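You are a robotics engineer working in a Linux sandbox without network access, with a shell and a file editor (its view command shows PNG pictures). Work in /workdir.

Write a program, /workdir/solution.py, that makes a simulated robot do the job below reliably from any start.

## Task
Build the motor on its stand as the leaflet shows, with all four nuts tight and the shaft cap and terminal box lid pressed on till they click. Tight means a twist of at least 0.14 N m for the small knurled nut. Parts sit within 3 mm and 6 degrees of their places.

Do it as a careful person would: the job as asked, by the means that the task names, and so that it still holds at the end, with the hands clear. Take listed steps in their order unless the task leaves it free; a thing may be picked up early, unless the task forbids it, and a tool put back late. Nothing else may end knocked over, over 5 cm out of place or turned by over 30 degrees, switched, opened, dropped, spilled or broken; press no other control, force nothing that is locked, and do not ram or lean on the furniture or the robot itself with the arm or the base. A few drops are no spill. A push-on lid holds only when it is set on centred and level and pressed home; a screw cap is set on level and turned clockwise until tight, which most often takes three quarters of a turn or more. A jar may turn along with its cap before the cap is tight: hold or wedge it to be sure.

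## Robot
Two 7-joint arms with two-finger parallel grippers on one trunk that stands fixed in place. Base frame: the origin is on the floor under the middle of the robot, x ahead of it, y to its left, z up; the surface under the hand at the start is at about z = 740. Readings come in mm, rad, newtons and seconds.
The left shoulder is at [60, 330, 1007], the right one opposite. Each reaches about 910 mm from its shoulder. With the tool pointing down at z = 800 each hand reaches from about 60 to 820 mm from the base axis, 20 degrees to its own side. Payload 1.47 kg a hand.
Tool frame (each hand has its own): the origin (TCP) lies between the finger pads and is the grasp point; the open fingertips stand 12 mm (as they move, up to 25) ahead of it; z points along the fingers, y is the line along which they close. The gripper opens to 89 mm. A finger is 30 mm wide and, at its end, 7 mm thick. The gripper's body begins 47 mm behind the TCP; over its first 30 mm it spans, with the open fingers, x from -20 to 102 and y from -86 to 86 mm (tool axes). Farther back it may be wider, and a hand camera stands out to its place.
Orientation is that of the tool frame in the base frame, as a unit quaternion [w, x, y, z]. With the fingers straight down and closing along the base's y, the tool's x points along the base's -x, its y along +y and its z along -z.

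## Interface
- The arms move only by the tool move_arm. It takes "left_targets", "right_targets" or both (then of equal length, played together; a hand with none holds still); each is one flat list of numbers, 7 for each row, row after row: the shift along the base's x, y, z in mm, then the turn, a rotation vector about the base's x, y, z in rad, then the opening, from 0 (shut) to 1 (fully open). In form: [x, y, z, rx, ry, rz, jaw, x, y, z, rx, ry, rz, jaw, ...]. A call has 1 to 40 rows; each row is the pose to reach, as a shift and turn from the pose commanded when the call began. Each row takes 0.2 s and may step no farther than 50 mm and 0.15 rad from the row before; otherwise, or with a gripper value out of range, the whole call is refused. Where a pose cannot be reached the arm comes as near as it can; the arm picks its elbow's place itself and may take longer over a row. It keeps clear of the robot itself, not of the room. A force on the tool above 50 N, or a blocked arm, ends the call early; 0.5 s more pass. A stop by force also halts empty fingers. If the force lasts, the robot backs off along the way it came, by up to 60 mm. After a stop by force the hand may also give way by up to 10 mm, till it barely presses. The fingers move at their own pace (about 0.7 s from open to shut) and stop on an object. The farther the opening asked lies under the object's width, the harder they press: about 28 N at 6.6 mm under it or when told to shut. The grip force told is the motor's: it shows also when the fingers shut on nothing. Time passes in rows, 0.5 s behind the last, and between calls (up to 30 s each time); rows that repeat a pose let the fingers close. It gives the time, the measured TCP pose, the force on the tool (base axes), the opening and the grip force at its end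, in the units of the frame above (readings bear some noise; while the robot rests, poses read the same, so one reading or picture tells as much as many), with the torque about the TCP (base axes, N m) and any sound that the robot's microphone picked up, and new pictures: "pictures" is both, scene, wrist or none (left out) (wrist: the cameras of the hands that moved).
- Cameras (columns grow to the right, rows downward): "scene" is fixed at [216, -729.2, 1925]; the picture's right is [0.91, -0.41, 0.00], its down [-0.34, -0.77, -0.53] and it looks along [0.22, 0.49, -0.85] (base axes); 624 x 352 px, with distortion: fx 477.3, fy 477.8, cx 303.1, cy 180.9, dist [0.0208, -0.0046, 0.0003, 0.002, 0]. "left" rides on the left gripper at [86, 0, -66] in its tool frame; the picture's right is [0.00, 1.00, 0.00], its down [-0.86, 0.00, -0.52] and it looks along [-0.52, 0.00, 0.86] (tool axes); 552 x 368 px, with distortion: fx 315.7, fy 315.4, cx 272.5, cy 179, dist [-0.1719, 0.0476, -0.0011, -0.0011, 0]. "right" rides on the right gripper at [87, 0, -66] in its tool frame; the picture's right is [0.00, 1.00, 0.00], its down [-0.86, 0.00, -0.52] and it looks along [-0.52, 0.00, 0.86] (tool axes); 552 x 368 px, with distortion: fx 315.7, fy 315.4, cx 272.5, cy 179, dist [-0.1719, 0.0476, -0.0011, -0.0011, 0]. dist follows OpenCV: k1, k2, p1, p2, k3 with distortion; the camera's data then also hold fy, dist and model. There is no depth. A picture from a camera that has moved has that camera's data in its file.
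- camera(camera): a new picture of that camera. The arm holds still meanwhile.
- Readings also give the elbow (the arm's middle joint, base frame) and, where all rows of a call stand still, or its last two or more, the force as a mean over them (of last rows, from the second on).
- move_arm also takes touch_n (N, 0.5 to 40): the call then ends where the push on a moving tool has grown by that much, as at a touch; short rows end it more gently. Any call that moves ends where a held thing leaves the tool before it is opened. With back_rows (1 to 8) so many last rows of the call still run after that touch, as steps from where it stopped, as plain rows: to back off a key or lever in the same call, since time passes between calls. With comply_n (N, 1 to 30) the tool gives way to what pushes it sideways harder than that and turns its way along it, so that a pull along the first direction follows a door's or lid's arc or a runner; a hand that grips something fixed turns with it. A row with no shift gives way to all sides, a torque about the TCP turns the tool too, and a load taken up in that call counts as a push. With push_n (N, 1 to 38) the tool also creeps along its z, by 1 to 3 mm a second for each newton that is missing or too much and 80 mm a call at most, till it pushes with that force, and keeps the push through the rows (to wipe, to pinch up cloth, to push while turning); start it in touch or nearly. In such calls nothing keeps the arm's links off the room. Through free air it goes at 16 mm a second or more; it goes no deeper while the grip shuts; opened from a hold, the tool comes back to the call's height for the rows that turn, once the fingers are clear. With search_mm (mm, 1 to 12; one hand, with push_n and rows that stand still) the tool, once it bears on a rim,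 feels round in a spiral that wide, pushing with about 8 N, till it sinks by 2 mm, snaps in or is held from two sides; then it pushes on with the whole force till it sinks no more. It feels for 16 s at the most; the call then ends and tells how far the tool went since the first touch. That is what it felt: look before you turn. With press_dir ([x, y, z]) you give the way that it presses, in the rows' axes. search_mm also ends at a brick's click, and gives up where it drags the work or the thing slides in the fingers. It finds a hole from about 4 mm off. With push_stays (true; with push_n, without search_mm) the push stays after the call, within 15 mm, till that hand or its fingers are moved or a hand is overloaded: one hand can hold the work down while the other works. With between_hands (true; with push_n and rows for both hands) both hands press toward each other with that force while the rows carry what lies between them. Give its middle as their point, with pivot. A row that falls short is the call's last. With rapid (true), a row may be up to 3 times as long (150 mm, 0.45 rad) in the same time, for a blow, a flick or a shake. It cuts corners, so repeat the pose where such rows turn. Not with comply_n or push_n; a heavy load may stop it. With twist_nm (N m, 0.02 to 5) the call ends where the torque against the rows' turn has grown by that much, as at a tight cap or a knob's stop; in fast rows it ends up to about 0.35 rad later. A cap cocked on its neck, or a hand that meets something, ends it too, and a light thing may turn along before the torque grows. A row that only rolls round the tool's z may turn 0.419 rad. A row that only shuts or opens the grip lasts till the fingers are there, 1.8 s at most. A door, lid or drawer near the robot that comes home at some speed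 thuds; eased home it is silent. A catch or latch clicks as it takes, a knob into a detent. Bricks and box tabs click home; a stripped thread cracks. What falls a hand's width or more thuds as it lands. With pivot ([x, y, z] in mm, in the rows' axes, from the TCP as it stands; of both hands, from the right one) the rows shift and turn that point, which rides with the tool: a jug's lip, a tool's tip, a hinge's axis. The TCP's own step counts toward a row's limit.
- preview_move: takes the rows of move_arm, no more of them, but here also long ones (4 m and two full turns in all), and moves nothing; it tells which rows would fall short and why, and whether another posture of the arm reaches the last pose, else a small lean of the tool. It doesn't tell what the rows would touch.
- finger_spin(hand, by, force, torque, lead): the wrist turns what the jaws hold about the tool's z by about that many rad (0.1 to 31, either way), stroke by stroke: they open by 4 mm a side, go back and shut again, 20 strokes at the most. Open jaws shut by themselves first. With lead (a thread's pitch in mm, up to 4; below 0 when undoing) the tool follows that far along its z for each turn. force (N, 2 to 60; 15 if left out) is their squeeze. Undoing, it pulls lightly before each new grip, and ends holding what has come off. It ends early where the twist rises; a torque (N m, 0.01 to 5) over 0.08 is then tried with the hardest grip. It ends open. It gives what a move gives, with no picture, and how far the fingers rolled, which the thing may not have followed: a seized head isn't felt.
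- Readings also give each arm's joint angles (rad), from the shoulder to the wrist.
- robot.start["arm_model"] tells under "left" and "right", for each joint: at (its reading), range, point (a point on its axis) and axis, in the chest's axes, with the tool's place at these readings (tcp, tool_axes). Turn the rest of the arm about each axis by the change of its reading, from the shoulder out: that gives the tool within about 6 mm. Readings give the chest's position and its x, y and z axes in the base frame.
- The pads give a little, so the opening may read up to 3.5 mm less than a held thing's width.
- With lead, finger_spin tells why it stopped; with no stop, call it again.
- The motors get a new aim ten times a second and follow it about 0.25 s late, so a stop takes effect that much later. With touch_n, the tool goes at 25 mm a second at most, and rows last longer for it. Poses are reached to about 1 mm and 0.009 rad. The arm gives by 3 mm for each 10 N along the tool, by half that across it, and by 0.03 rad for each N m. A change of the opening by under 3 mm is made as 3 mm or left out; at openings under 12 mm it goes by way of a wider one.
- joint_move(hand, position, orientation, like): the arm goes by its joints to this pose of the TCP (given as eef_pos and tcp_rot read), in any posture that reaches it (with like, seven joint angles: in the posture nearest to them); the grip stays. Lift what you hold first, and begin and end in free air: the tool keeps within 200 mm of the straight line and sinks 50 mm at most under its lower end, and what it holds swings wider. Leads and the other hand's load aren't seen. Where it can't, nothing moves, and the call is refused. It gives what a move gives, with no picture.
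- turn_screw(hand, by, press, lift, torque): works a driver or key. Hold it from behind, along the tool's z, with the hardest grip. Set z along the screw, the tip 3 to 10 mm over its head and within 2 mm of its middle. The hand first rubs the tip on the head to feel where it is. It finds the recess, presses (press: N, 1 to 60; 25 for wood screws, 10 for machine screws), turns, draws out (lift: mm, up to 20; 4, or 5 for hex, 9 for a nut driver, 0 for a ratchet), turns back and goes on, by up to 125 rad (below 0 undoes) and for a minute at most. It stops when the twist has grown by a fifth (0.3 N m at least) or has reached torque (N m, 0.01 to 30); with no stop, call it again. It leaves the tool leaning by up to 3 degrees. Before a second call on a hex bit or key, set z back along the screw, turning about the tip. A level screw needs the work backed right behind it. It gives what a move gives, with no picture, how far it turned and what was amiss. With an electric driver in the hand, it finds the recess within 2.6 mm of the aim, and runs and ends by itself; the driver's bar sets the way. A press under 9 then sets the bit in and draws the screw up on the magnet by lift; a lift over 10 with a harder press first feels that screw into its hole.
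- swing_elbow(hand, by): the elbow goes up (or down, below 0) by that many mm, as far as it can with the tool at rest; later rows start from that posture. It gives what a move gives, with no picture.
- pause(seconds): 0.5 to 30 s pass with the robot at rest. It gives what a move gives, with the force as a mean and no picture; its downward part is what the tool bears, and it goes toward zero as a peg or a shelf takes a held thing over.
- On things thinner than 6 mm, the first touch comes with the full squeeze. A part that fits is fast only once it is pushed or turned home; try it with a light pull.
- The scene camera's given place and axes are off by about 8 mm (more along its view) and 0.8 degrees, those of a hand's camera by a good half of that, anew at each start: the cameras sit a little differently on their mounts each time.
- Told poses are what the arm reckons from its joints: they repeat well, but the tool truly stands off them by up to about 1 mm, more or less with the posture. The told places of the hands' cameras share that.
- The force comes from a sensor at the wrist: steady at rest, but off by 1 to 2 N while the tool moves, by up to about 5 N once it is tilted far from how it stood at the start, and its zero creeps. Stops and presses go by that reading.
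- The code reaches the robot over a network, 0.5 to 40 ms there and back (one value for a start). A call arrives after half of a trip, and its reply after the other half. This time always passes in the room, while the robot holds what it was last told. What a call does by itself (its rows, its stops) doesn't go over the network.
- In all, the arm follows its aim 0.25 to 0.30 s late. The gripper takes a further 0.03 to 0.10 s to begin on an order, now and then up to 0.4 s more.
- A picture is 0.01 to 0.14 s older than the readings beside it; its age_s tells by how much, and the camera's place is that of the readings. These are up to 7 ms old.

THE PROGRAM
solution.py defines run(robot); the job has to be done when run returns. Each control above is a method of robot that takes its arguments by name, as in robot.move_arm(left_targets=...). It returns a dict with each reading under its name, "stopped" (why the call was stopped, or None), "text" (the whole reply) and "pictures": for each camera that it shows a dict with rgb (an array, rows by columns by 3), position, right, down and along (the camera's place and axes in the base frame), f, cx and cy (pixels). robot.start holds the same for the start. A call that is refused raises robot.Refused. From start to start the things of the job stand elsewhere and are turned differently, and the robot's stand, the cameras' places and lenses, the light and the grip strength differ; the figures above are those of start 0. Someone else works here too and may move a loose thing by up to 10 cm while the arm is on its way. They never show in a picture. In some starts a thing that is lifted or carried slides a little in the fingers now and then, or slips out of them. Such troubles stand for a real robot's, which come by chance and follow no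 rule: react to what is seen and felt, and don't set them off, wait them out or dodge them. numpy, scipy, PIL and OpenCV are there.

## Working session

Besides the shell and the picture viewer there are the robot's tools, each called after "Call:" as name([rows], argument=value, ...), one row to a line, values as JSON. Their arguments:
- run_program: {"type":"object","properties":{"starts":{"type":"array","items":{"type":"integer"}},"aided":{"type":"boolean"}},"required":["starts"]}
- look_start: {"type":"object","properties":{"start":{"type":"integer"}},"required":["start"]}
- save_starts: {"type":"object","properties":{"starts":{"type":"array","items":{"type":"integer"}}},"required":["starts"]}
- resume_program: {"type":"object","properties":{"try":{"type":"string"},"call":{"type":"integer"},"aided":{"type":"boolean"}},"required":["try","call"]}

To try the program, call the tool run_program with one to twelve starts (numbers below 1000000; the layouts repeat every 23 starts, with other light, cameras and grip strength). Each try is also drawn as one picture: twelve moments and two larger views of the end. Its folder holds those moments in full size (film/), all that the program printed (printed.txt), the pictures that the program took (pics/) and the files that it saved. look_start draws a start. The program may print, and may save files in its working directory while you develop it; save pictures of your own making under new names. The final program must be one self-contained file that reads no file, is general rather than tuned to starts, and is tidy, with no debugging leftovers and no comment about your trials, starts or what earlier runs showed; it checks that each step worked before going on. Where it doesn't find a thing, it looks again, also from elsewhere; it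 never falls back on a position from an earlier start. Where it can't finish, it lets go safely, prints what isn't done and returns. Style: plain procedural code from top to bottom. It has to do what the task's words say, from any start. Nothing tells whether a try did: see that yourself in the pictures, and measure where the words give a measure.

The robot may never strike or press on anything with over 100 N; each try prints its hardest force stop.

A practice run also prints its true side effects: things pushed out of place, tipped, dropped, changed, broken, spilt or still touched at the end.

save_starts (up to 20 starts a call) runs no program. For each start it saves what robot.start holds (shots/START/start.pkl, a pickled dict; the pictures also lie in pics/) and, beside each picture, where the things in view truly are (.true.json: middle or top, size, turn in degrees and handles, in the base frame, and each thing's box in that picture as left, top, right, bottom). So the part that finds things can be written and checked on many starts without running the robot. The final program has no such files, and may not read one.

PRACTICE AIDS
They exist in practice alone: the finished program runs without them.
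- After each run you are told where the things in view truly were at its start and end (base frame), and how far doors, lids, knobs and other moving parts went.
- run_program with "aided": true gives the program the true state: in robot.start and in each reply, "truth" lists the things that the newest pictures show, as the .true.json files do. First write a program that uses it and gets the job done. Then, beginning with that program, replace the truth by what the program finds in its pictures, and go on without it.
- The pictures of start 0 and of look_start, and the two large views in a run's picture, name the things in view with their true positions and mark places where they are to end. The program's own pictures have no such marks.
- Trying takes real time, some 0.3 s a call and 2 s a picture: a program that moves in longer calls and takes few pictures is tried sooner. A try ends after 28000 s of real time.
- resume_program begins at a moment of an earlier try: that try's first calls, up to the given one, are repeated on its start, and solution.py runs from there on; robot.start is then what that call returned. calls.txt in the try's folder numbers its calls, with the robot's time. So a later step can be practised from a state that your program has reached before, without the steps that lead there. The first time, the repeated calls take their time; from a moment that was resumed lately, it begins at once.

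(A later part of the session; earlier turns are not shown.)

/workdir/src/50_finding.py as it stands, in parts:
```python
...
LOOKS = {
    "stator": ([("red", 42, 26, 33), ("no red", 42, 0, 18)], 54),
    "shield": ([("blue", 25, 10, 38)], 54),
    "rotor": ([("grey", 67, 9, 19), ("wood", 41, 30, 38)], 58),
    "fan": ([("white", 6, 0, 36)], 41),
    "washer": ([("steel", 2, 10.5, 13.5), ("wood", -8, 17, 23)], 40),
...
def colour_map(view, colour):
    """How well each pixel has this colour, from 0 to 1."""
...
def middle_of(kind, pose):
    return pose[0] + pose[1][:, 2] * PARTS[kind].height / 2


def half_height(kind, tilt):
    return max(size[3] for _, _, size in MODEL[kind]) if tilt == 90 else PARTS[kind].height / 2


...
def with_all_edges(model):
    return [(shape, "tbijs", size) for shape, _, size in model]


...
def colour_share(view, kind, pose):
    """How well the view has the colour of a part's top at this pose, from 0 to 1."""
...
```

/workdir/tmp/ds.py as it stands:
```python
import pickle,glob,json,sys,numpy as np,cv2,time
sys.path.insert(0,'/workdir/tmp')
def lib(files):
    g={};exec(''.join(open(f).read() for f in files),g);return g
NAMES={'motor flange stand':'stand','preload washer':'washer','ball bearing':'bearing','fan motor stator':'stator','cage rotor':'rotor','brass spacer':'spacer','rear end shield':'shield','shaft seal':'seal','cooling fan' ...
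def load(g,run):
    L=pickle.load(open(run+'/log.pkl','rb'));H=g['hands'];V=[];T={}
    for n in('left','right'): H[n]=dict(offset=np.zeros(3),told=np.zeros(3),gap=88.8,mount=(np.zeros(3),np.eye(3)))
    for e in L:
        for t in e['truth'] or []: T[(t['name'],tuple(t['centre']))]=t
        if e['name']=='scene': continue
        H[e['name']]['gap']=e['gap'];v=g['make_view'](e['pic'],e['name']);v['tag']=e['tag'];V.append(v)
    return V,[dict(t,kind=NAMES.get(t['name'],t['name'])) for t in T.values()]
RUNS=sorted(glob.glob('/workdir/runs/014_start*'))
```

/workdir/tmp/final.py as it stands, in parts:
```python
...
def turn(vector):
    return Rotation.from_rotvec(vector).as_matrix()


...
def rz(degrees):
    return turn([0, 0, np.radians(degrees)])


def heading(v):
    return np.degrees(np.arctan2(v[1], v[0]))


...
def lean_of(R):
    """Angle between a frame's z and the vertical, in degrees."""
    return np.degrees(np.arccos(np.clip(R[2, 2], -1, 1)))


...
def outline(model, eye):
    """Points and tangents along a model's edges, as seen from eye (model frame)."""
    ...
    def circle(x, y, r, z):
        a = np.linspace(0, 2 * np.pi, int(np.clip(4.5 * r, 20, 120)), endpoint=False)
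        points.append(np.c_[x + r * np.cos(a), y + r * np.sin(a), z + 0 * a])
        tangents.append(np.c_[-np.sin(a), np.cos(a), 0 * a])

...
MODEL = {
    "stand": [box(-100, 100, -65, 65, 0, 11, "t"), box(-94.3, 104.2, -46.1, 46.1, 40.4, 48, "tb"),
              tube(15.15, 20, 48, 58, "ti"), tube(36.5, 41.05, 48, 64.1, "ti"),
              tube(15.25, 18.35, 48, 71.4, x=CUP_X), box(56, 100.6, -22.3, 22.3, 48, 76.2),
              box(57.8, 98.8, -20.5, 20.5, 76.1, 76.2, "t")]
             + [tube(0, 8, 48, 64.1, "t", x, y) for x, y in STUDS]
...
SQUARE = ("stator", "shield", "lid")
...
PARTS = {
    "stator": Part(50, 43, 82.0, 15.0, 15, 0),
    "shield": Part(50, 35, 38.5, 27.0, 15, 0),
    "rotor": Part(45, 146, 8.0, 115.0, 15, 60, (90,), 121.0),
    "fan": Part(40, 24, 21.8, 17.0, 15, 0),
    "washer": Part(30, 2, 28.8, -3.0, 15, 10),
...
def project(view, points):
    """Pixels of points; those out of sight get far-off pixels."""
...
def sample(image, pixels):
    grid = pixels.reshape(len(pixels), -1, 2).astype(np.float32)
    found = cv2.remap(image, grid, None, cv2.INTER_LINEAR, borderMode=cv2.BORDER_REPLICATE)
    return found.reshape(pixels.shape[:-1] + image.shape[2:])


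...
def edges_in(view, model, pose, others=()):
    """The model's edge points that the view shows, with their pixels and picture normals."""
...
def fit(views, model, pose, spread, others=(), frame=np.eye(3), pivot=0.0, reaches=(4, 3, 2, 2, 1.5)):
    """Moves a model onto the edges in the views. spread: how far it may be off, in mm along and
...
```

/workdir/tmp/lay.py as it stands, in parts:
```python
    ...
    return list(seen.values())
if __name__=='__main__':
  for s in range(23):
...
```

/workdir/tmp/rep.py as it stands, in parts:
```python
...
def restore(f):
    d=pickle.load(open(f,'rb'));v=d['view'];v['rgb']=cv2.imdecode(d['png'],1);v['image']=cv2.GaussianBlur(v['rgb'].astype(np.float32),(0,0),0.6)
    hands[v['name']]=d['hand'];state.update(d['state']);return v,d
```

```bash
cd /workdir; ls runs/028_start1005/film; tail -5 runs/028_start1005/calls.txt; wc -l runs/028_start1005/calls.txt; head -3 runs/028_start1005/calls.txt; python3 - <<'EOF'
import cv2
im=cv2.imread('/workdir/runs/028_start1005/film.png');cv2.imwrite('/workdir/tmp/o.jpg',im[400:])
EOF
```

```text
00_0s.png
01_28s.png
02_61s.png
03_110s.png
04_142s.png
05_178s.png
06_245s.png
07_313s.png
08_405s.png
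09_505s.png
10_672s.png
11_823s.png
364 810.6 s move_arm
365 812.5 s move_arm
366 813.9 s move_arm
367 819.4 s move_arm
368 822.6 s move_arm
368 runs/028_start1005/calls.txt
1 2.4 s joint_move
2 4.6 s joint_move
3 7.6 s move_arm
```

View /workdir/tmp/o.jpg

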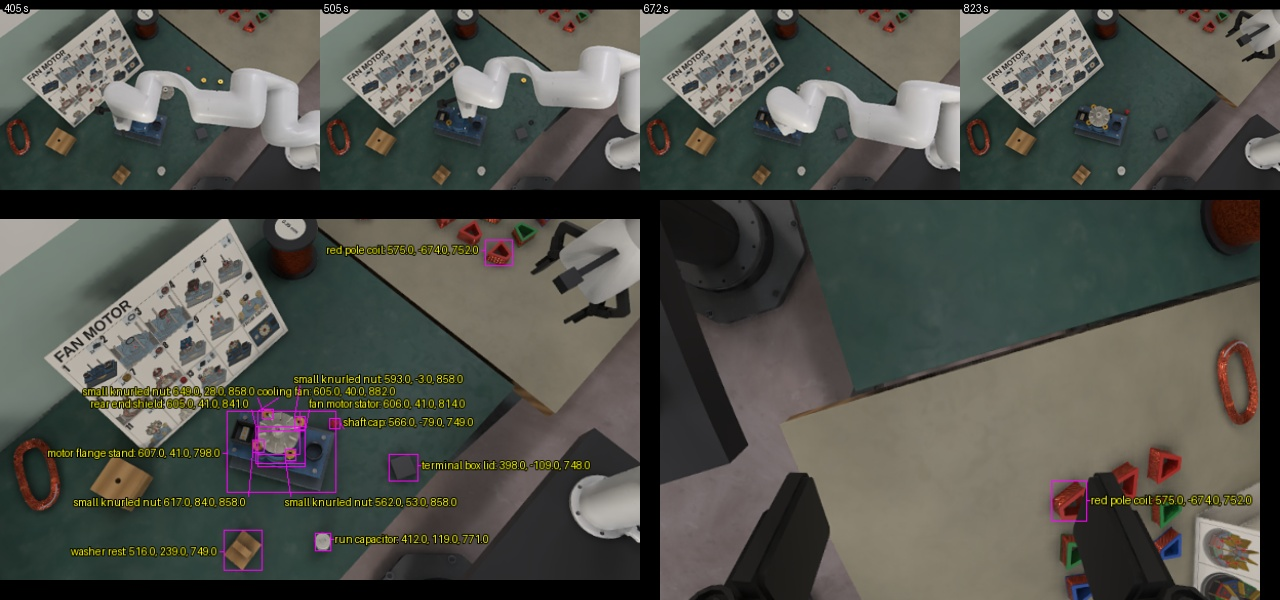

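```bash
cd /workdir; cat tmp/rep.py; for r in 022_start201 022_start202 022_start204 022_start205 022_start200; do echo == $r; grep -E "INJECT|stray_spots|identify" runs/$r/log.txt | awk '/INJECT/{n=0} {n++} n<=4' | tail -4 | sed 's/np.float64//g' | cut -c1-200; done
```

```text
from ds import *
np.set_printoptions(suppress=True,precision=2,linewidth=200)
g=lib(sorted(glob.glob('/workdir/src/[0-9]*.py')));globals().update({k:v for k,v in g.items() if not k.startswith('__')})
def restore(f):
    d=pickle.load(open(f,'rb'));v=d['view'];v['rgb']=cv2.imdecode(d['png'],1);v['image']=cv2.GaussianBlur(v['rgb'].astype(np.float32),(0,0),0.6)
    hands[v['name']]=d['hand'];state.update(d['state']);return v,d
== 022_start201
[178 t336 w655] INJECT TROUBLE drop stator
[186 t349 w689] ** stray_spots stator [[(619.0), (206.0), (740.0)], [(811.0), (166.0), (740.0)]]
[188 t355 w699]   identify stator q 0.09 col 0.33 mv [-22.2   5.7  -3.9] z 0.0 lean 0.0 yaw 27.7 at [636.8 221.3] TRUE-est [-7.8  0.7] z 0 tilt 90 yaw 62.0
[190 t360 w709]   identify stator q 0.03 col 0.06 mv [21.6 -4.4  7.9] z 0.0 lean 0.0 yaw 49.6 at [828.9 150.2] TRUE-est [-199.9   71.8] z 0 tilt 90 yaw 62.0
== 022_start202
[163 t319 w699] INJECT TROUBLE drop shield
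[169 t329 w727] ** stray_spots shield [[(538.0), (-28.0), (740.0)]]
[171 t335 w739]   identify shield q 0.19 col 1.00 mv [ 1.  -1.9  0.2] z 0.0 lean 0.0 yaw 47.2 at [536.8 -29.8] TRUE-est [-1.8 -0.2] z -2 tilt 29 yaw 137.0
[204 t403 w891] ** stray_spots shield [[(534.0), (-26.0), (740.0)]]
== 022_start204
[43 t109 w272] INJECT TROUBLE drop washer
[51 t122 w292] ** stray_spots washer [[(540.0), (-62.0), (740.0)], [(490.0), (-90.0), (740.0)], [(496.0), (128.0), (740.0)], [(586.0), (-6.0), (740.0)], [(558.0), (56.0), (740.0)]]
[54 t130 w302]   identify washer q 0.14 col 0.65 mv [17.8 12.6  3.3] z 0.0 lean 0.0 yaw 0.0 at [524.7 -46.4] TRUE-est [-57.7  59.4] z 57 tilt 15 yaw -56.0
[56 t132 w306]   identify washer q 0.05 col 0.60 mv [ 4.7 14.   0.9] z 0.0 lean 0.0 yaw 0.0 at [488.  -75.5] TRUE-est [-21.   88.5] z 57 tilt 15 yaw -56.0
== 022_start205
[84 t162 w361] INJECT TROUBLE drop stator
[93 t180 w384] ** stray_spots stator [[(538.0), (146.0), (740.0)]]
[95 t186 w391]   identify stator q 0.20 col 0.58 mv [-11.6 -17.3  -2.1] z 0.0 lean 0.0 yaw 21.3 at [554.4 133.9] TRUE-est [-25.4 -10.9] z 37 tilt 25 yaw -165.0
[129 t253 w489] ** stray_spots stator [[(900.0), (440.0), (740.0)], [(536.0), (148.0), (740.0)], [(824.0), (-452.0), (740.0)], [(660.0), (-580.0), (740.0)]]
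== 022_start200
[336 t746 w2199] INJECT TROUBLE drop seal
[343 t761 w2217] ** stray_spots seal [[(697.0), (105.0), (740.0)], [(671.0), (87.0), (816.0)], [(609.0), (-69.0), (740.0)], [(381.0), (-131.0), (740.0)], [(411.0), (-89.0), (740.0)]]
[345 t767 w2224]   identify seal q 0.36 col 0.32 mv [20.  -3.1 -6.9] z 10.4 lean 90.0 yaw 119.4 at [683.1  92.7] TRUE-est [ -71.2 -166.2] z -4 tilt 90 yaw 115.0
[347 t769 w2228]   identify seal q 0.43 col 1.00 mv [12.9  3.7 -9.2] z 86.5 lean 90.0 yaw 118.5 at [658.9  86.5] TRUE-est [ -47. -160.] z -4 tilt 90 yaw 115.0
```

```bash
cd /workdir; cat > tmp/t10.py <<'EOF'
from rep import *
import os
CASES=[('022_start201','stator',(183,185,186,188),(619,206,740)),('022_start202','shield',(167,168,169,171),(538,-28,740)),
('022_start205','stator',(90,91,92,93,95),(538,146,740)),('022_start204','washer',(48,49,50,51,54),(467,13,798)),('027_start214','lid',(445,447,449),(708,179,740))]
if __name__=='__main__':
    rows=[]
    for run,kind,calls,spot in CASES:
        ims=[]
        for c in calls:
            f=f'/workdir/runs/{run}/dbg/{c:04d}.pkl'
            if not os.path.exists(f): continue
            v,d=restore(f);u=project(v,np.array([spot],float)+(0,0,20))[0].astype(int)
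            im=cv2.copyMakeBorder(v['rgb'][:,:,::-1],200,200,200,200,0)[u[1]+100:u[1]+300,u[0]+100:u[0]+300][::-1,::-1]
            im=cv2.resize(im,(300,300));cv2.putText(im,str(c),(5,20),0,.6,(0,255,255),2);ims.append(im)
        ims=(ims+[0*ims[0]]*3)[:3];rows.append(np.vstack(ims))
    cv2.imwrite('/workdir/tmp/o.jpg',np.hstack(rows))
EOF
cd tmp; python3 t10.py
```

```text
(no output)
```

View /workdir/tmp/o.jpg

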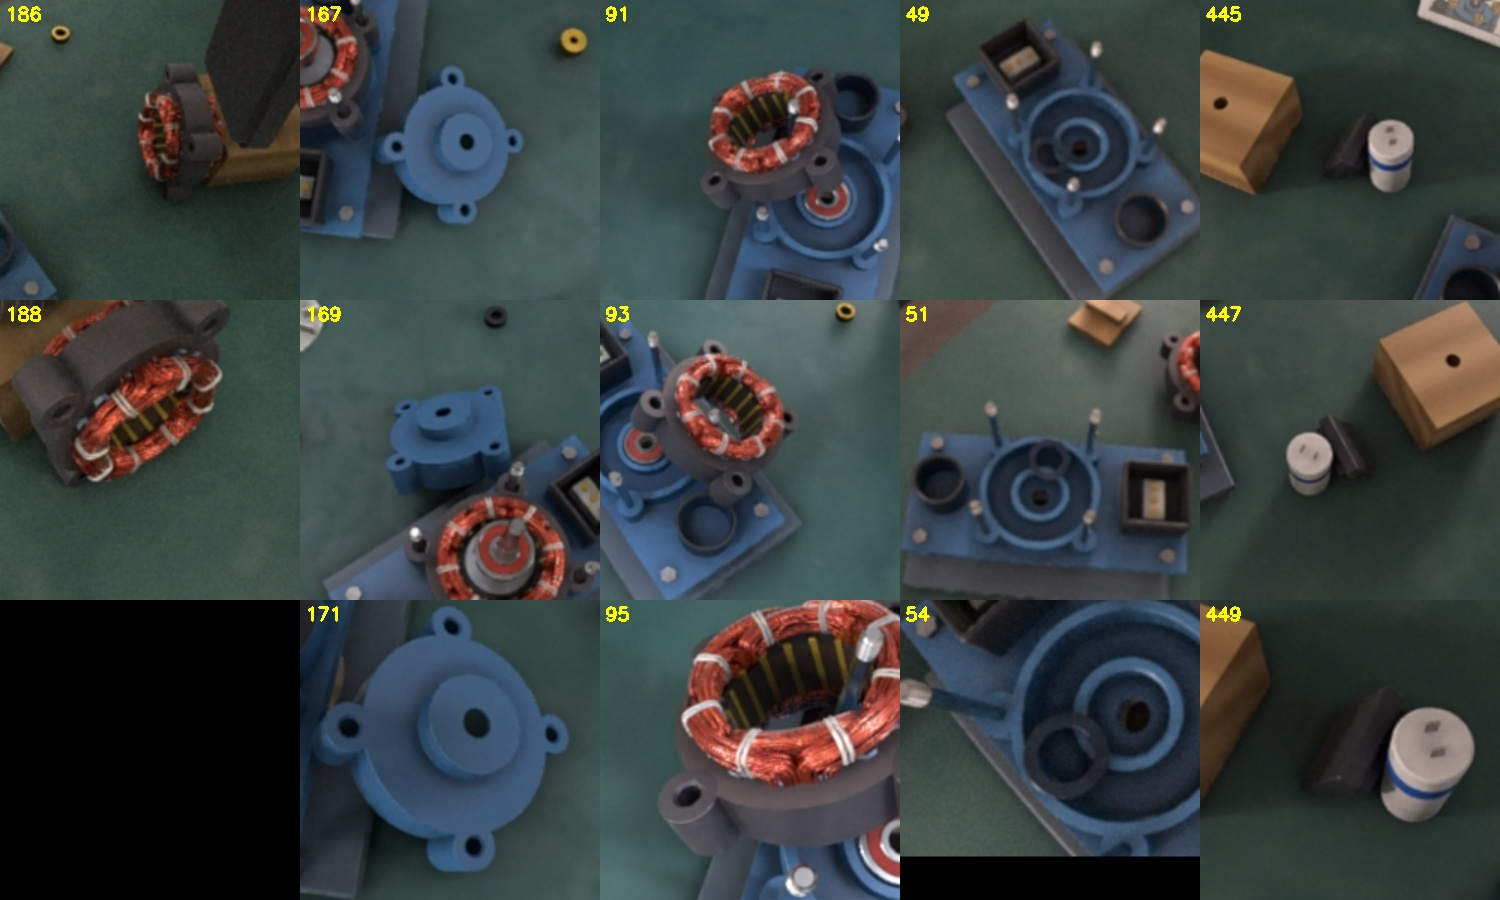

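```bash
cd /workdir/tmp; cat > t11.py <<'EOF'
from t10 import *
import time,sys
def slopes_of(view,blur):
    if ('s',blur) not in view: view['s',blur]=np.gradient(cv2.GaussianBlur(view["image"], (0, 0), blur), axis=(1, 0))
    return view['s',blur]
def ring_of(kind,n=24):
    colour, height, inner, outer = LOOKS[kind][0][0]
    a=np.linspace(0,2*np.pi,n,endpoint=False)
    return colour,np.c_[np.cos(a)*(inner+outer)/2,np.sin(a)*(inner+outer)/2,0*a+height-min(3,height/2)]
def msearch(views,kind,model,pose,moves,pivot,blur,others=()):
    centre=pose[0]+pivot*pose[1][:,2];turns=turn(np.radians(moves[:,3:]));shifts=moves[:,:3];tot=0
    colour,ring=ring_of(kind);ring=ring@pose[1].T+pose[0]
    for view in views:
        points,_,normals=edges_in(view,model,pose,others)
        if len(points)<12: continue
        e=len(points)//70+1;normals=normals[::e]
        mv=lambda P:project(view,(P-centre)@turns.transpose(0,2,1)+(centre+shifts)[:,None])
        px=mv(points[::e]);sl=slopes_of(view,blur)
        ch=np.linalg.norm(sum(sample(sl[k],px)*normals[:,k,None] for k in(0,1)),axis=2)
        px=mv(ring)
        tot=tot+(ch/(ch+4)).mean(1)*(0.3+sample(colour_map(view,colour),px).mean(1))*(1-sample(colour_map(view,'table'),px).mean(1))
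    b=np.argmax(tot)
    return np.max(tot),(centre+shifts[b]+turns[b]@(pose[0]-centre),turns[b]@pose[1])
def any_way(views,kind,spot,rng):
    model=with_all_edges(MODEL[kind]);pivot=PARTS[kind].height/2;size=max(half_height(kind,90),pivot)
    finds=[]
    for lean in range(0,181,30):
        for top in np.linspace(0,360,max(1,round(12*np.sin(np.radians(lean)))),endpoint=False):
            for spin in range(0,90 if kind in SQUARE else 1,30):
                R=rz(top)@turn([0,np.radians(lean),0])@rz(spin)
                z=(outline(model,(1e3,0,0))[0]-(0,0,pivot))@R[2]
                finds.append((0,(np.array(spot,float)+(0,0,size/2-z.min())-R[:,2]*pivot,R)))
    for keep,n,d,a,blur in ((200,1000,10+size/2,15,3),(40,1500,4+size/6,15,2),(16,1500,3,8,1)):
        moves=rng.uniform(-1,1,(n,6))*(d,d,d,a,a,a);moves[0]=0
        finds=sorted((msearch(views,kind,model,p,moves,pivot,blur) for _,p in finds[:keep]),key=lambda f:-f[0])
    out=[]
    for s,p in finds[:8]:
        p,q=fit(views,model,p,(3,3,3,6,6,6),(),np.eye(3),pivot)
        out.append((q*(0.3+0.7*np.mean([colour_share(v,kind,p) for v in views])),q,s,p))
    return sorted(out,key=lambda o:-o[0])
if __name__=='__main__':
    rows=[]
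    for run,kind,calls,spot in CASES:
        V=[restore(f) for f in (f'/workdir/runs/{run}/dbg/{c:04d}.pkl' for c in calls) if os.path.exists(f)]
        views=[v for v,d in V];t=time.time()
        out=any_way(views,kind,spot,np.random.default_rng(0))
        T=[(t_['centre'],t_['tilt']) for t_ in V[0][1]['truth'] if kind in t_['name'] and 'rest' not in t_['name']]
        print(kind,len(views),f'{time.time()-t:.0f}s',T)
        for q,sh,s,p in out[:4]: print(f'   q {q:.2f} share {sh:.2f} s {s:.2f}',middle_of(kind,p),f'lean {lean_of(p[1]):.0f} top {heading(p[1][:,2]):.0f}')
        ims=[];p=out[0][3]
        for v in views:
            u=project(v,middle_of(kind,p)[None])[0].astype(int)
            im=cv2.resize(cv2.copyMakeBorder(v['rgb'][:,:,::-1],200,200,200,200,0)[u[1]+100:u[1]+300,u[0]+100:u[0]+300],(300,300))
            for q in edges_in(v,with_all_edges(MODEL[kind]),p)[1]: cv2.circle(im,tuple(int(x) for x in (q-u+100.5)*1.5*16),8,(0,255,255),-1,cv2.LINE_AA,4)
            ims.append(im[::-1,::-1])
        rows.append(np.vstack((ims+[0*ims[0]]*3)[:3]))
    cv2.imwrite('/workdir/tmp/o.jpg',np.hstack(rows))
EOF
python3 t11.py
```

```text
stator 2 8s [([629.0, 222.0, 781.0], 90)]
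   q 0.30 share 0.36 s 1.31 [628.52 222.   780.45] lean 91 top -124
   q 0.29 share 0.35 s 1.28 [630.11 222.25 780.13] lean 90 top -119
   q 0.29 share 0.35 s 1.33 [631.15 225.23 777.29] lean 90 top -118
   q 0.28 share 0.33 s 1.26 [630.22 223.09 781.32] lean 90 top -116
shield 3 9s [([535.0, -30.0, 780.0], 29)]
   q 0.77 share 0.77 s 2.47 [537.01 -25.96 770.96] lean 151 top 66
   q 0.77 share 0.77 s 2.62 [537.01 -25.96 770.94] lean 151 top 66
   q 0.77 share 0.77 s 2.56 [537.03 -25.96 770.91] lean 151 top 66
   q 0.77 share 0.77 s 2.56 [537.03 -25.96 770.92] lean 151 top 66
stator 3 11s [([529.0, 123.0, 822.0], 25)]
   q 0.36 share 0.40 s 2.27 [528.36 122.36 818.36] lean 27 top 56
   q 0.34 share 0.39 s 2.36 [529.45 122.82 823.33] lean 26 top 69
   q 0.34 share 0.39 s 2.36 [529.91 123.1  821.91] lean 25 top 68
   q 0.33 share 0.38 s 2.35 [529.44 123.34 821.71] lean 26 top 64
washer 3 3s [([467.0, 13.0, 802.0], 15)]
   q 0.54 share 0.54 s 2.56 [466.28  13.99 798.36] lean 152 top 106
   q 0.53 share 0.53 s 2.52 [466.27  14.01 798.34] lean 150 top 107
   q 0.53 share 0.53 s 2.54 [466.3   13.92 798.52] lean 26 top -71
   q 0.53 share 0.53 s 2.51 [466.32  13.92 798.61] lean 27 top -72
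lid 3 6s []
   q 0.29 share 0.29 s 1.94 [706.61 171.57 767.36] lean 69 top 92
   q 0.26 share 0.26 s 1.92 [711.94 168.23 764.1 ] lean 79 top 88
   q 0.24 share 0.24 s 1.99 [702.61 163.19 777.23] lean 85 top 88
   q 0.22 share 0.24 s 2.03 [693.67 173.71 755.54] lean 79 top 45
```

View /workdir/tmp/o.jpg

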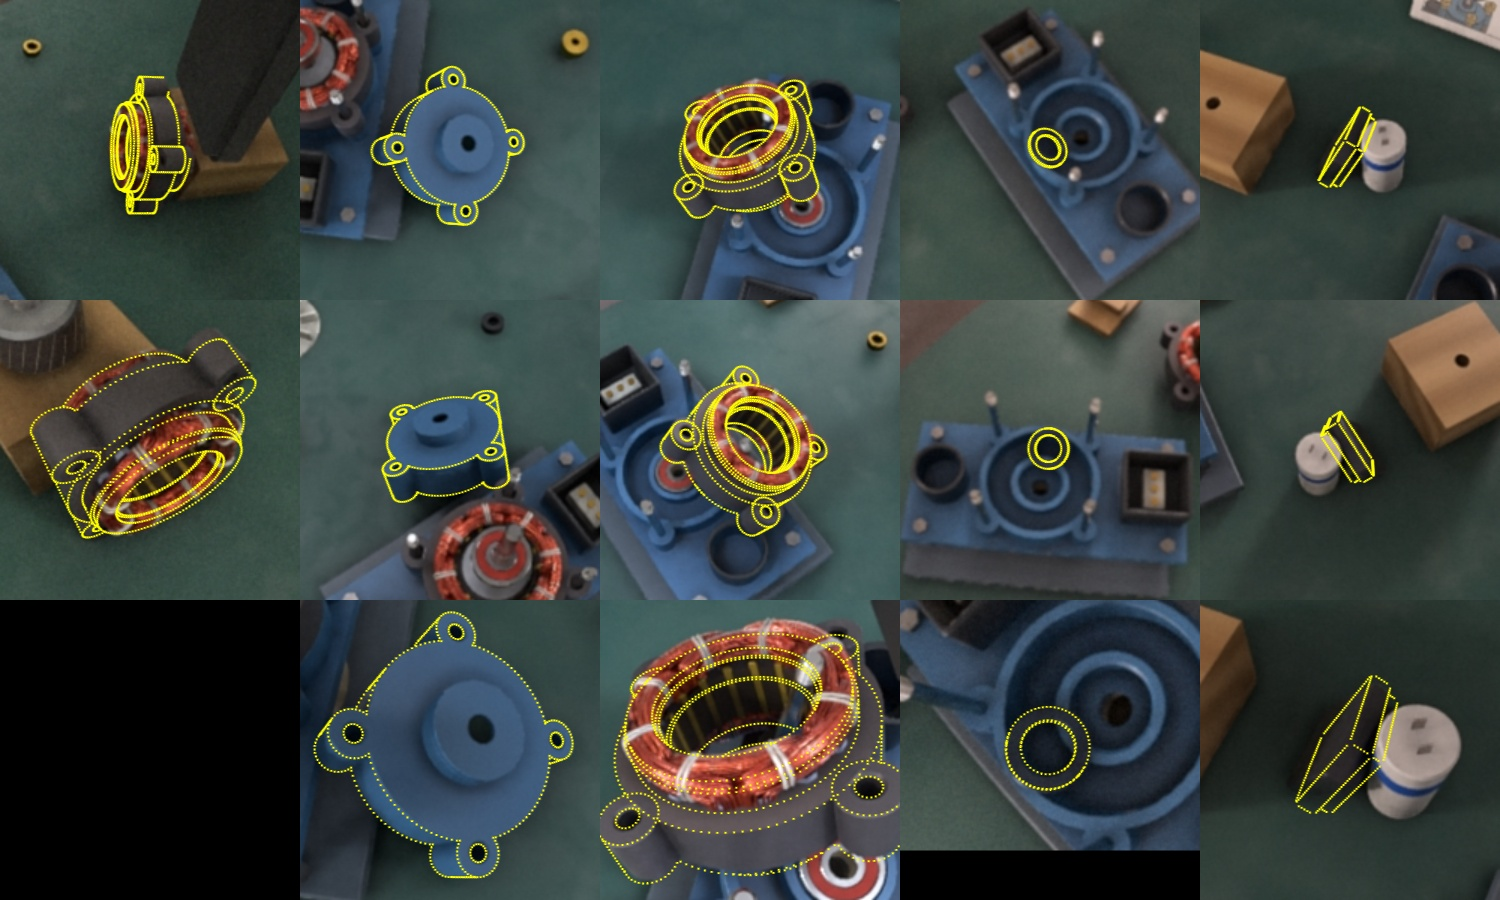

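```bash
cd /workdir; ls; wc -l src/*.py; cat tmp/mk.sh; cat src/00_head.py src/10_geometry.py src/20_models.py
```

```text
__pycache__
pics
runs
shots
solution.py
src
start0
tmp
   15 src/00_head.py
  134 src/10_geometry.py
   78 src/20_models.py
  225 src/30_motion.py
  180 src/40_vision.py
  235 src/50_finding.py
  232 src/60_survey.py
  193 src/70_planning.py
  327 src/80_handling.py
   89 src/90_job.py
  108 src/dev.py
 1816 total
#!/bin/bash
cd /workdir/src; cat "$@" > /workdir/solution.py; python3 -m py_compile /workdir/solution.py
"""Builds the fan motor on its stand in the order of the leaflet.

The hand cameras find the parts and are calibrated on the stand. Each part is measured
where it lies, again in the fingers, set in by touch, and checked before the next one.
Lengths are in mm and angles in degrees; a part's frame has its origin under its middle.
"""
from collections import namedtuple
from contextlib import suppress
from functools import lru_cache

import cv2
import numpy as np
from scipy import ndimage
from scipy.spatial.transform import Rotation

# ---------------------------------------------------------------- geometry

def unit(v):
    return v / (np.linalg.norm(v, axis=-1, keepdims=True) + 1e-12)


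def turn(vector):
    return Rotation.from_rotvec(vector).as_matrix()


def turn_vector(R):
    return Rotation.from_matrix(R).as_rotvec()


def rz(degrees):
    return turn([0, 0, np.radians(degrees)])


def heading(v):
    return np.degrees(np.arctan2(v[1], v[0]))


def wrap(angle, period=360.0):
    return (angle + period / 2) % period - period / 2


def apart(a, b):
    """How far two places lie apart in plan."""
    return np.linalg.norm(np.subtract(a, b)[..., :2], axis=-1)


def grid(*ranges):
    """All combinations of the given values, one per row."""
    return np.stack(np.meshgrid(*ranges, indexing="ij"), -1).reshape(-1, len(ranges)).astype(float)


def resample(rows, along, count):
    """So many rows, evenly spaced by the measure along."""
    return np.transpose([np.interp(np.linspace(0, along[-1], count), along, column) for column in np.transpose(rows)])


def lean_of(R):
    """Angle between a frame's z and the vertical, in degrees."""
    return np.degrees(np.arccos(np.clip(R[2, 2], -1, 1)))


def tool_axes(yaw, pitch):
    """Fingers down at pitch 0; a positive pitch swings them away from the camera's side."""
    return rz(yaw) @ turn([0, -np.radians(pitch), 0]) @ np.diag([-1.0, 1.0, -1.0])


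def compose(a, b):
    """A pose is (place, axes). This is b, given in the frame a."""
    return a[0] + a[1] @ b[0], a[1] @ b[1]


def invert(a):
    return -a[1].T @ a[0], a[1].T


def upright(x, y, z, yaw=0.0):
    return np.array([x, y, z], float), rz(yaw)


def tube(inner, outer, low, high, edges="tbis", x=0.0, y=0.0):
    """Solid of a model. Edges that show: t top, b bottom, i inner top, j inner bottom, s sides."""
    return "tube", edges, (x, y, inner, outer, low, high)


def box(x0, x1, y0, y1, low, high, edges="tbs"):
    return "box", edges, (x0, x1, y0, y1, low, high)


def outline(model, eye):
    """Points and tangents along a model's edges, as seen from eye (model frame)."""
    points, tangents = [np.zeros((0, 3))], [np.zeros((0, 3))]

    def circle(x, y, r, z):
        a = np.linspace(0, 2 * np.pi, int(np.clip(4.5 * r, 20, 120)), endpoint=False)
        points.append(np.c_[x + r * np.cos(a), y + r * np.sin(a), z + 0 * a])
        tangents.append(np.c_[-np.sin(a), np.cos(a), 0 * a])

    def line(a, b):
        a, b = np.array(a), np.array(b)
        length = np.linalg.norm(b - a)
        end = min(2 / length, 0.33)
        t = np.linspace(end, 1 - end, int(np.clip(length / 1.6, 2, 70)))[:, None]
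        points.append(a + (b - a) * t)
        tangents.append((b - a) / length + 0 * t)

    for kind, edges, size in model:
        if kind == "tube":
            x, y, inner, outer, low, high = size
            for letter, r, z in (("t", outer, high), ("b", outer, low), ("i", inner, high), ("j", inner, low)):
                if letter in edges and r > 0:
                    circle(x, y, r, z)
            if "s" in edges:
                toward = np.arctan2(eye[1] - y, eye[0] - x)
                side = np.arccos(min(1, outer / (np.hypot(eye[0] - x, eye[1] - y) + 1e-6)))
                for a in (toward - side, toward + side):
                    at = x + outer * np.cos(a), y + outer * np.sin(a)
                    line((*at, low), (*at, high))
        else:
            x0, x1, y0, y1, low, high = size
            corners = (x0, y0), (x1, y0), (x1, y1), (x0, y1)
            for a, b in zip(corners, corners[1:] + corners[:1]):
                for letter, one, two in (("t", (*a, high), (*b, high)), ("b", (*a, low), (*b, low)),
                                         ("s", (*a, low), (*a, high))):
                    if letter in edges:
                        line(one, two)
    return np.vstack(points), np.vstack(tangents)


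def hidden(model, pose, points, eye, slack=0.15):
    """Which points a model at this pose hides from the eye (base frame)."""
    start = (points - pose[0]) @ pose[1]
    way = (eye - pose[0]) @ pose[1] - start
    way[abs(way) < 1e-9] = 1e-9
    hit = np.zeros(len(points), bool)
    for kind, _, size in model:
        if kind == "tube":
            x, y, inner, outer, low, high = size
            a, b = (low - 0.01 - start[:, 2]) / way[:, 2], (high - slack - start[:, 2]) / way[:, 2]
            enter, leave = np.maximum(np.minimum(a, b), 0), np.minimum(np.maximum(a, b), 1)
            q, d = start[:, :2] - (x, y), way[:, :2]
            nearest = np.clip(-(q * d).sum(1) / (d * d).sum(1), enter, np.maximum(leave, enter))
            r = [np.linalg.norm(q + d * t[:, None], axis=1) for t in (nearest, enter, leave)]
            hit |= (leave > enter) & (r[0] < outer - slack) & ((np.maximum(r[1], r[2]) > inner + slack) | (inner == 0))
        else:
            a, b = (np.add(size[0::2], slack) - start) / way, (np.subtract(size[1::2], slack) - start) / way
            hit |= np.maximum(np.minimum(a, b).max(1), 0) < np.minimum(np.maximum(a, b).min(1), 1)
    return hit


# ---------------------------------------------------------------- the things of the job

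TABLE = 740.0
STUDS = [(32.1, 32.1), (-32.1, -32.1), (32.1, -32.1), (-32.1, 32.1)]
CUP_X, BOX_X = -69.25, 78.3

MODEL = {
    "stand": [box(-100, 100, -65, 65, 0, 11, "t"), box(-94.3, 104.2, -46.1, 46.1, 40.4, 48, "tb"),
              tube(15.15, 20, 48, 58, "ti"), tube(36.5, 41.05, 48, 64.1, "ti"),
              tube(15.25, 18.35, 48, 71.4, x=CUP_X), box(56, 100.6, -22.3, 22.3, 48, 76.2),
              box(57.8, 98.8, -20.5, 20.5, 76.1, 76.2, "t")]
             + [tube(0, 8, 48, 64.1, "t", x, y) for x, y in STUDS]
             + [tube(0, 2.7, 64.1, 117, "s", x, y) for x, y in STUDS],
    "washer": [tube(9.5, 14.4, 0, 2, "ti")],
    "washer rest": [box(-30, 30, -24, 24, -18, -10, "t"), box(-6.8, 6.8, -20, 20, -10, 0, "t")],
    "bearing": [tube(4.95, 15, 0, 8.9, "ti"), tube(7.7, 12.6, 8.89, 8.9, "ti")],
    "stator": [tube(22.5, 41.2, 12.3, 32.2, "tbs"), tube(23.8, 34.9, 32.2, 40, "ti"), tube(25, 33.5, 40, 43, ""),
               tube(25, 34, 0, 12.3, "")] + [tube(3.5, 9.05, 12.3, 32.2, "tbis", x, y) for x, y in STUDS],
    "rotor": [tube(0, 5, 0, 39.8, ""), tube(0, 20.3, 39.8, 64.7, "tbs"), tube(0, 18.9, 64.7, 67.7, "t"),
              tube(0, 7, 67.7, 80, "ts"), tube(0, 4.8, 80, 113, "s"), tube(0, 4, 113, 145, "s"),
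              tube(0, 2.8, 145, 146, "t")],
    "rotor holder": [tube(0, 56, -9, 41, "")],
    "spacer": [tube(5.55, 8.4, 0, 8, "tis")],
    "shield": [tube(0, 40.9, 0, 25, "tbs"), tube(5.5, 19.25, 25, 35.3)]
              + [tube(3.45, 9, 0, 24.8, "tbis", x, y) for x, y in STUDS],
    "nut": [tube(3, 10.3, 10.3, 21), tube(3, 5.35, 0, 10.3, "")],
    "seal": [tube(5, 10.35, 0, 8)],
    "fan": [tube(0, 39.5, 0, 3, "t"), tube(4, 10.9, 3, 24.2, "tis")],
    "cap": [tube(4, 9, 0, 13.3, "tbs"), tube(0, 7.4, 13.3, 15, "t")],
    "lid": [box(-22.6, 22.6, -22.6, 22.6, 6, 15.5), box(-20, 20, -20, 20, 0, 6, "")],
    "capacitor": [tube(0, 15.1, 0, 55.2, "tbs"), tube(0, 15.1, 36.2, 46, "tb"), tube(0, 7, 55.2, 63, "")],
}

# What a part lies on at first, if not on the table, and how high its foot is there.
SUPPORT = {"washer": ("washer rest", 18.0), "rotor": ("rotor holder", 9.0)}
SQUARE = ("stator", "shield", "lid")

# radius, height: its size. width, tips: the fingers' gap on it and their tips' height over its foot.
# squeeze: how far the fingers close under that gap. pitch: the most that the hand may slant when setting it in.
# tilts: the other ways in which it can come to rest. waist: where on its axis it is gripped then.
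Part = namedtuple("Part", "radius height width tips squeeze pitch tilts waist", defaults=((), 0.0))
PARTS = {
    "stator": Part(50, 43, 82.0, 15.0, 15, 0),
    "shield": Part(50, 35, 38.5, 27.0, 15, 0),
    "rotor": Part(45, 146, 8.0, 115.0, 15, 60, (90,), 121.0),
    "fan": Part(40, 24, 21.8, 17.0, 15, 0),
    "washer": Part(30, 2, 28.8, -3.0, 15, 10),
    "lid": Part(28, 16, 45.2, 7.5, 15, 10),
    "bearing": Part(15, 9, 30.0, 4.0, 15, 0),
    "capacitor": Part(15, 63, 30.2, 42.0, 15, 10, (90,), 32.0),
    "nut": Part(10, 21, 20.6, 12.0, 15, 0, (90, 180), 15.6),
    "cap": Part(9, 15, 18.0, 3.0, 15, 0, (90, 180), 7.0),
    "seal": Part(10, 8, 20.7, 1.5, 4, 0, (90,), 4.0),
    "spacer": Part(8, 8, 16.8, 1.2, 15, 0, (90,), 4.0),
}

# The leaflet's steps. x, y, seat: where the part's foot ends, in the stand's frame. hover: the foot's
# height for lining up. caught: its height once it is surely in. push: in N. yaws: of the hand against the stand.
Step = namedtuple("Step", "kind x y seat hover caught push yaws")
QUARTERS, ANY = range(0, 360, 90), range(0, 360, 15)
STEPS = [
    Step("washer", 0, 0, 48, 71, 65, 4, QUARTERS),
    Step("bearing", 0, 0, 50, 70, 57.2, 5, QUARTERS),
    Step("stator", 0, 0, 52, 126, 58, 8, (0, 180)),
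    Step("rotor", 0, 0, 17, 103, 45, 5, ANY),
    Step("spacer", 0, 0, 97, 174, 106, 5, ANY),
    Step("bearing", 0, 0, 105, 174, 113, 6, ANY),
    Step("shield", 0, 0, 84, 172, 92, 10, QUARTERS),
    *[Step("nut", x, y, 107.5, 127, 116.3, 4, ()) for x, y in STUDS],
    Step("seal", 0, 0, 119.3, 174, 126, 8, ANY),
    Step("fan", 0, 0, 130, 174, 145, 10, ANY),
    Step("cap", 0, 0, 154.5, 174, 161, 8, ANY),
    Step("lid", BOX_X, 0, 70, 88, 74.5, 8, (180,)),
    Step("capacitor", CUP_X, 0, 48, 83, 62, 8, (-15, 0, 15)),
]
FASTENED = ("nut", "cap", "lid")
```

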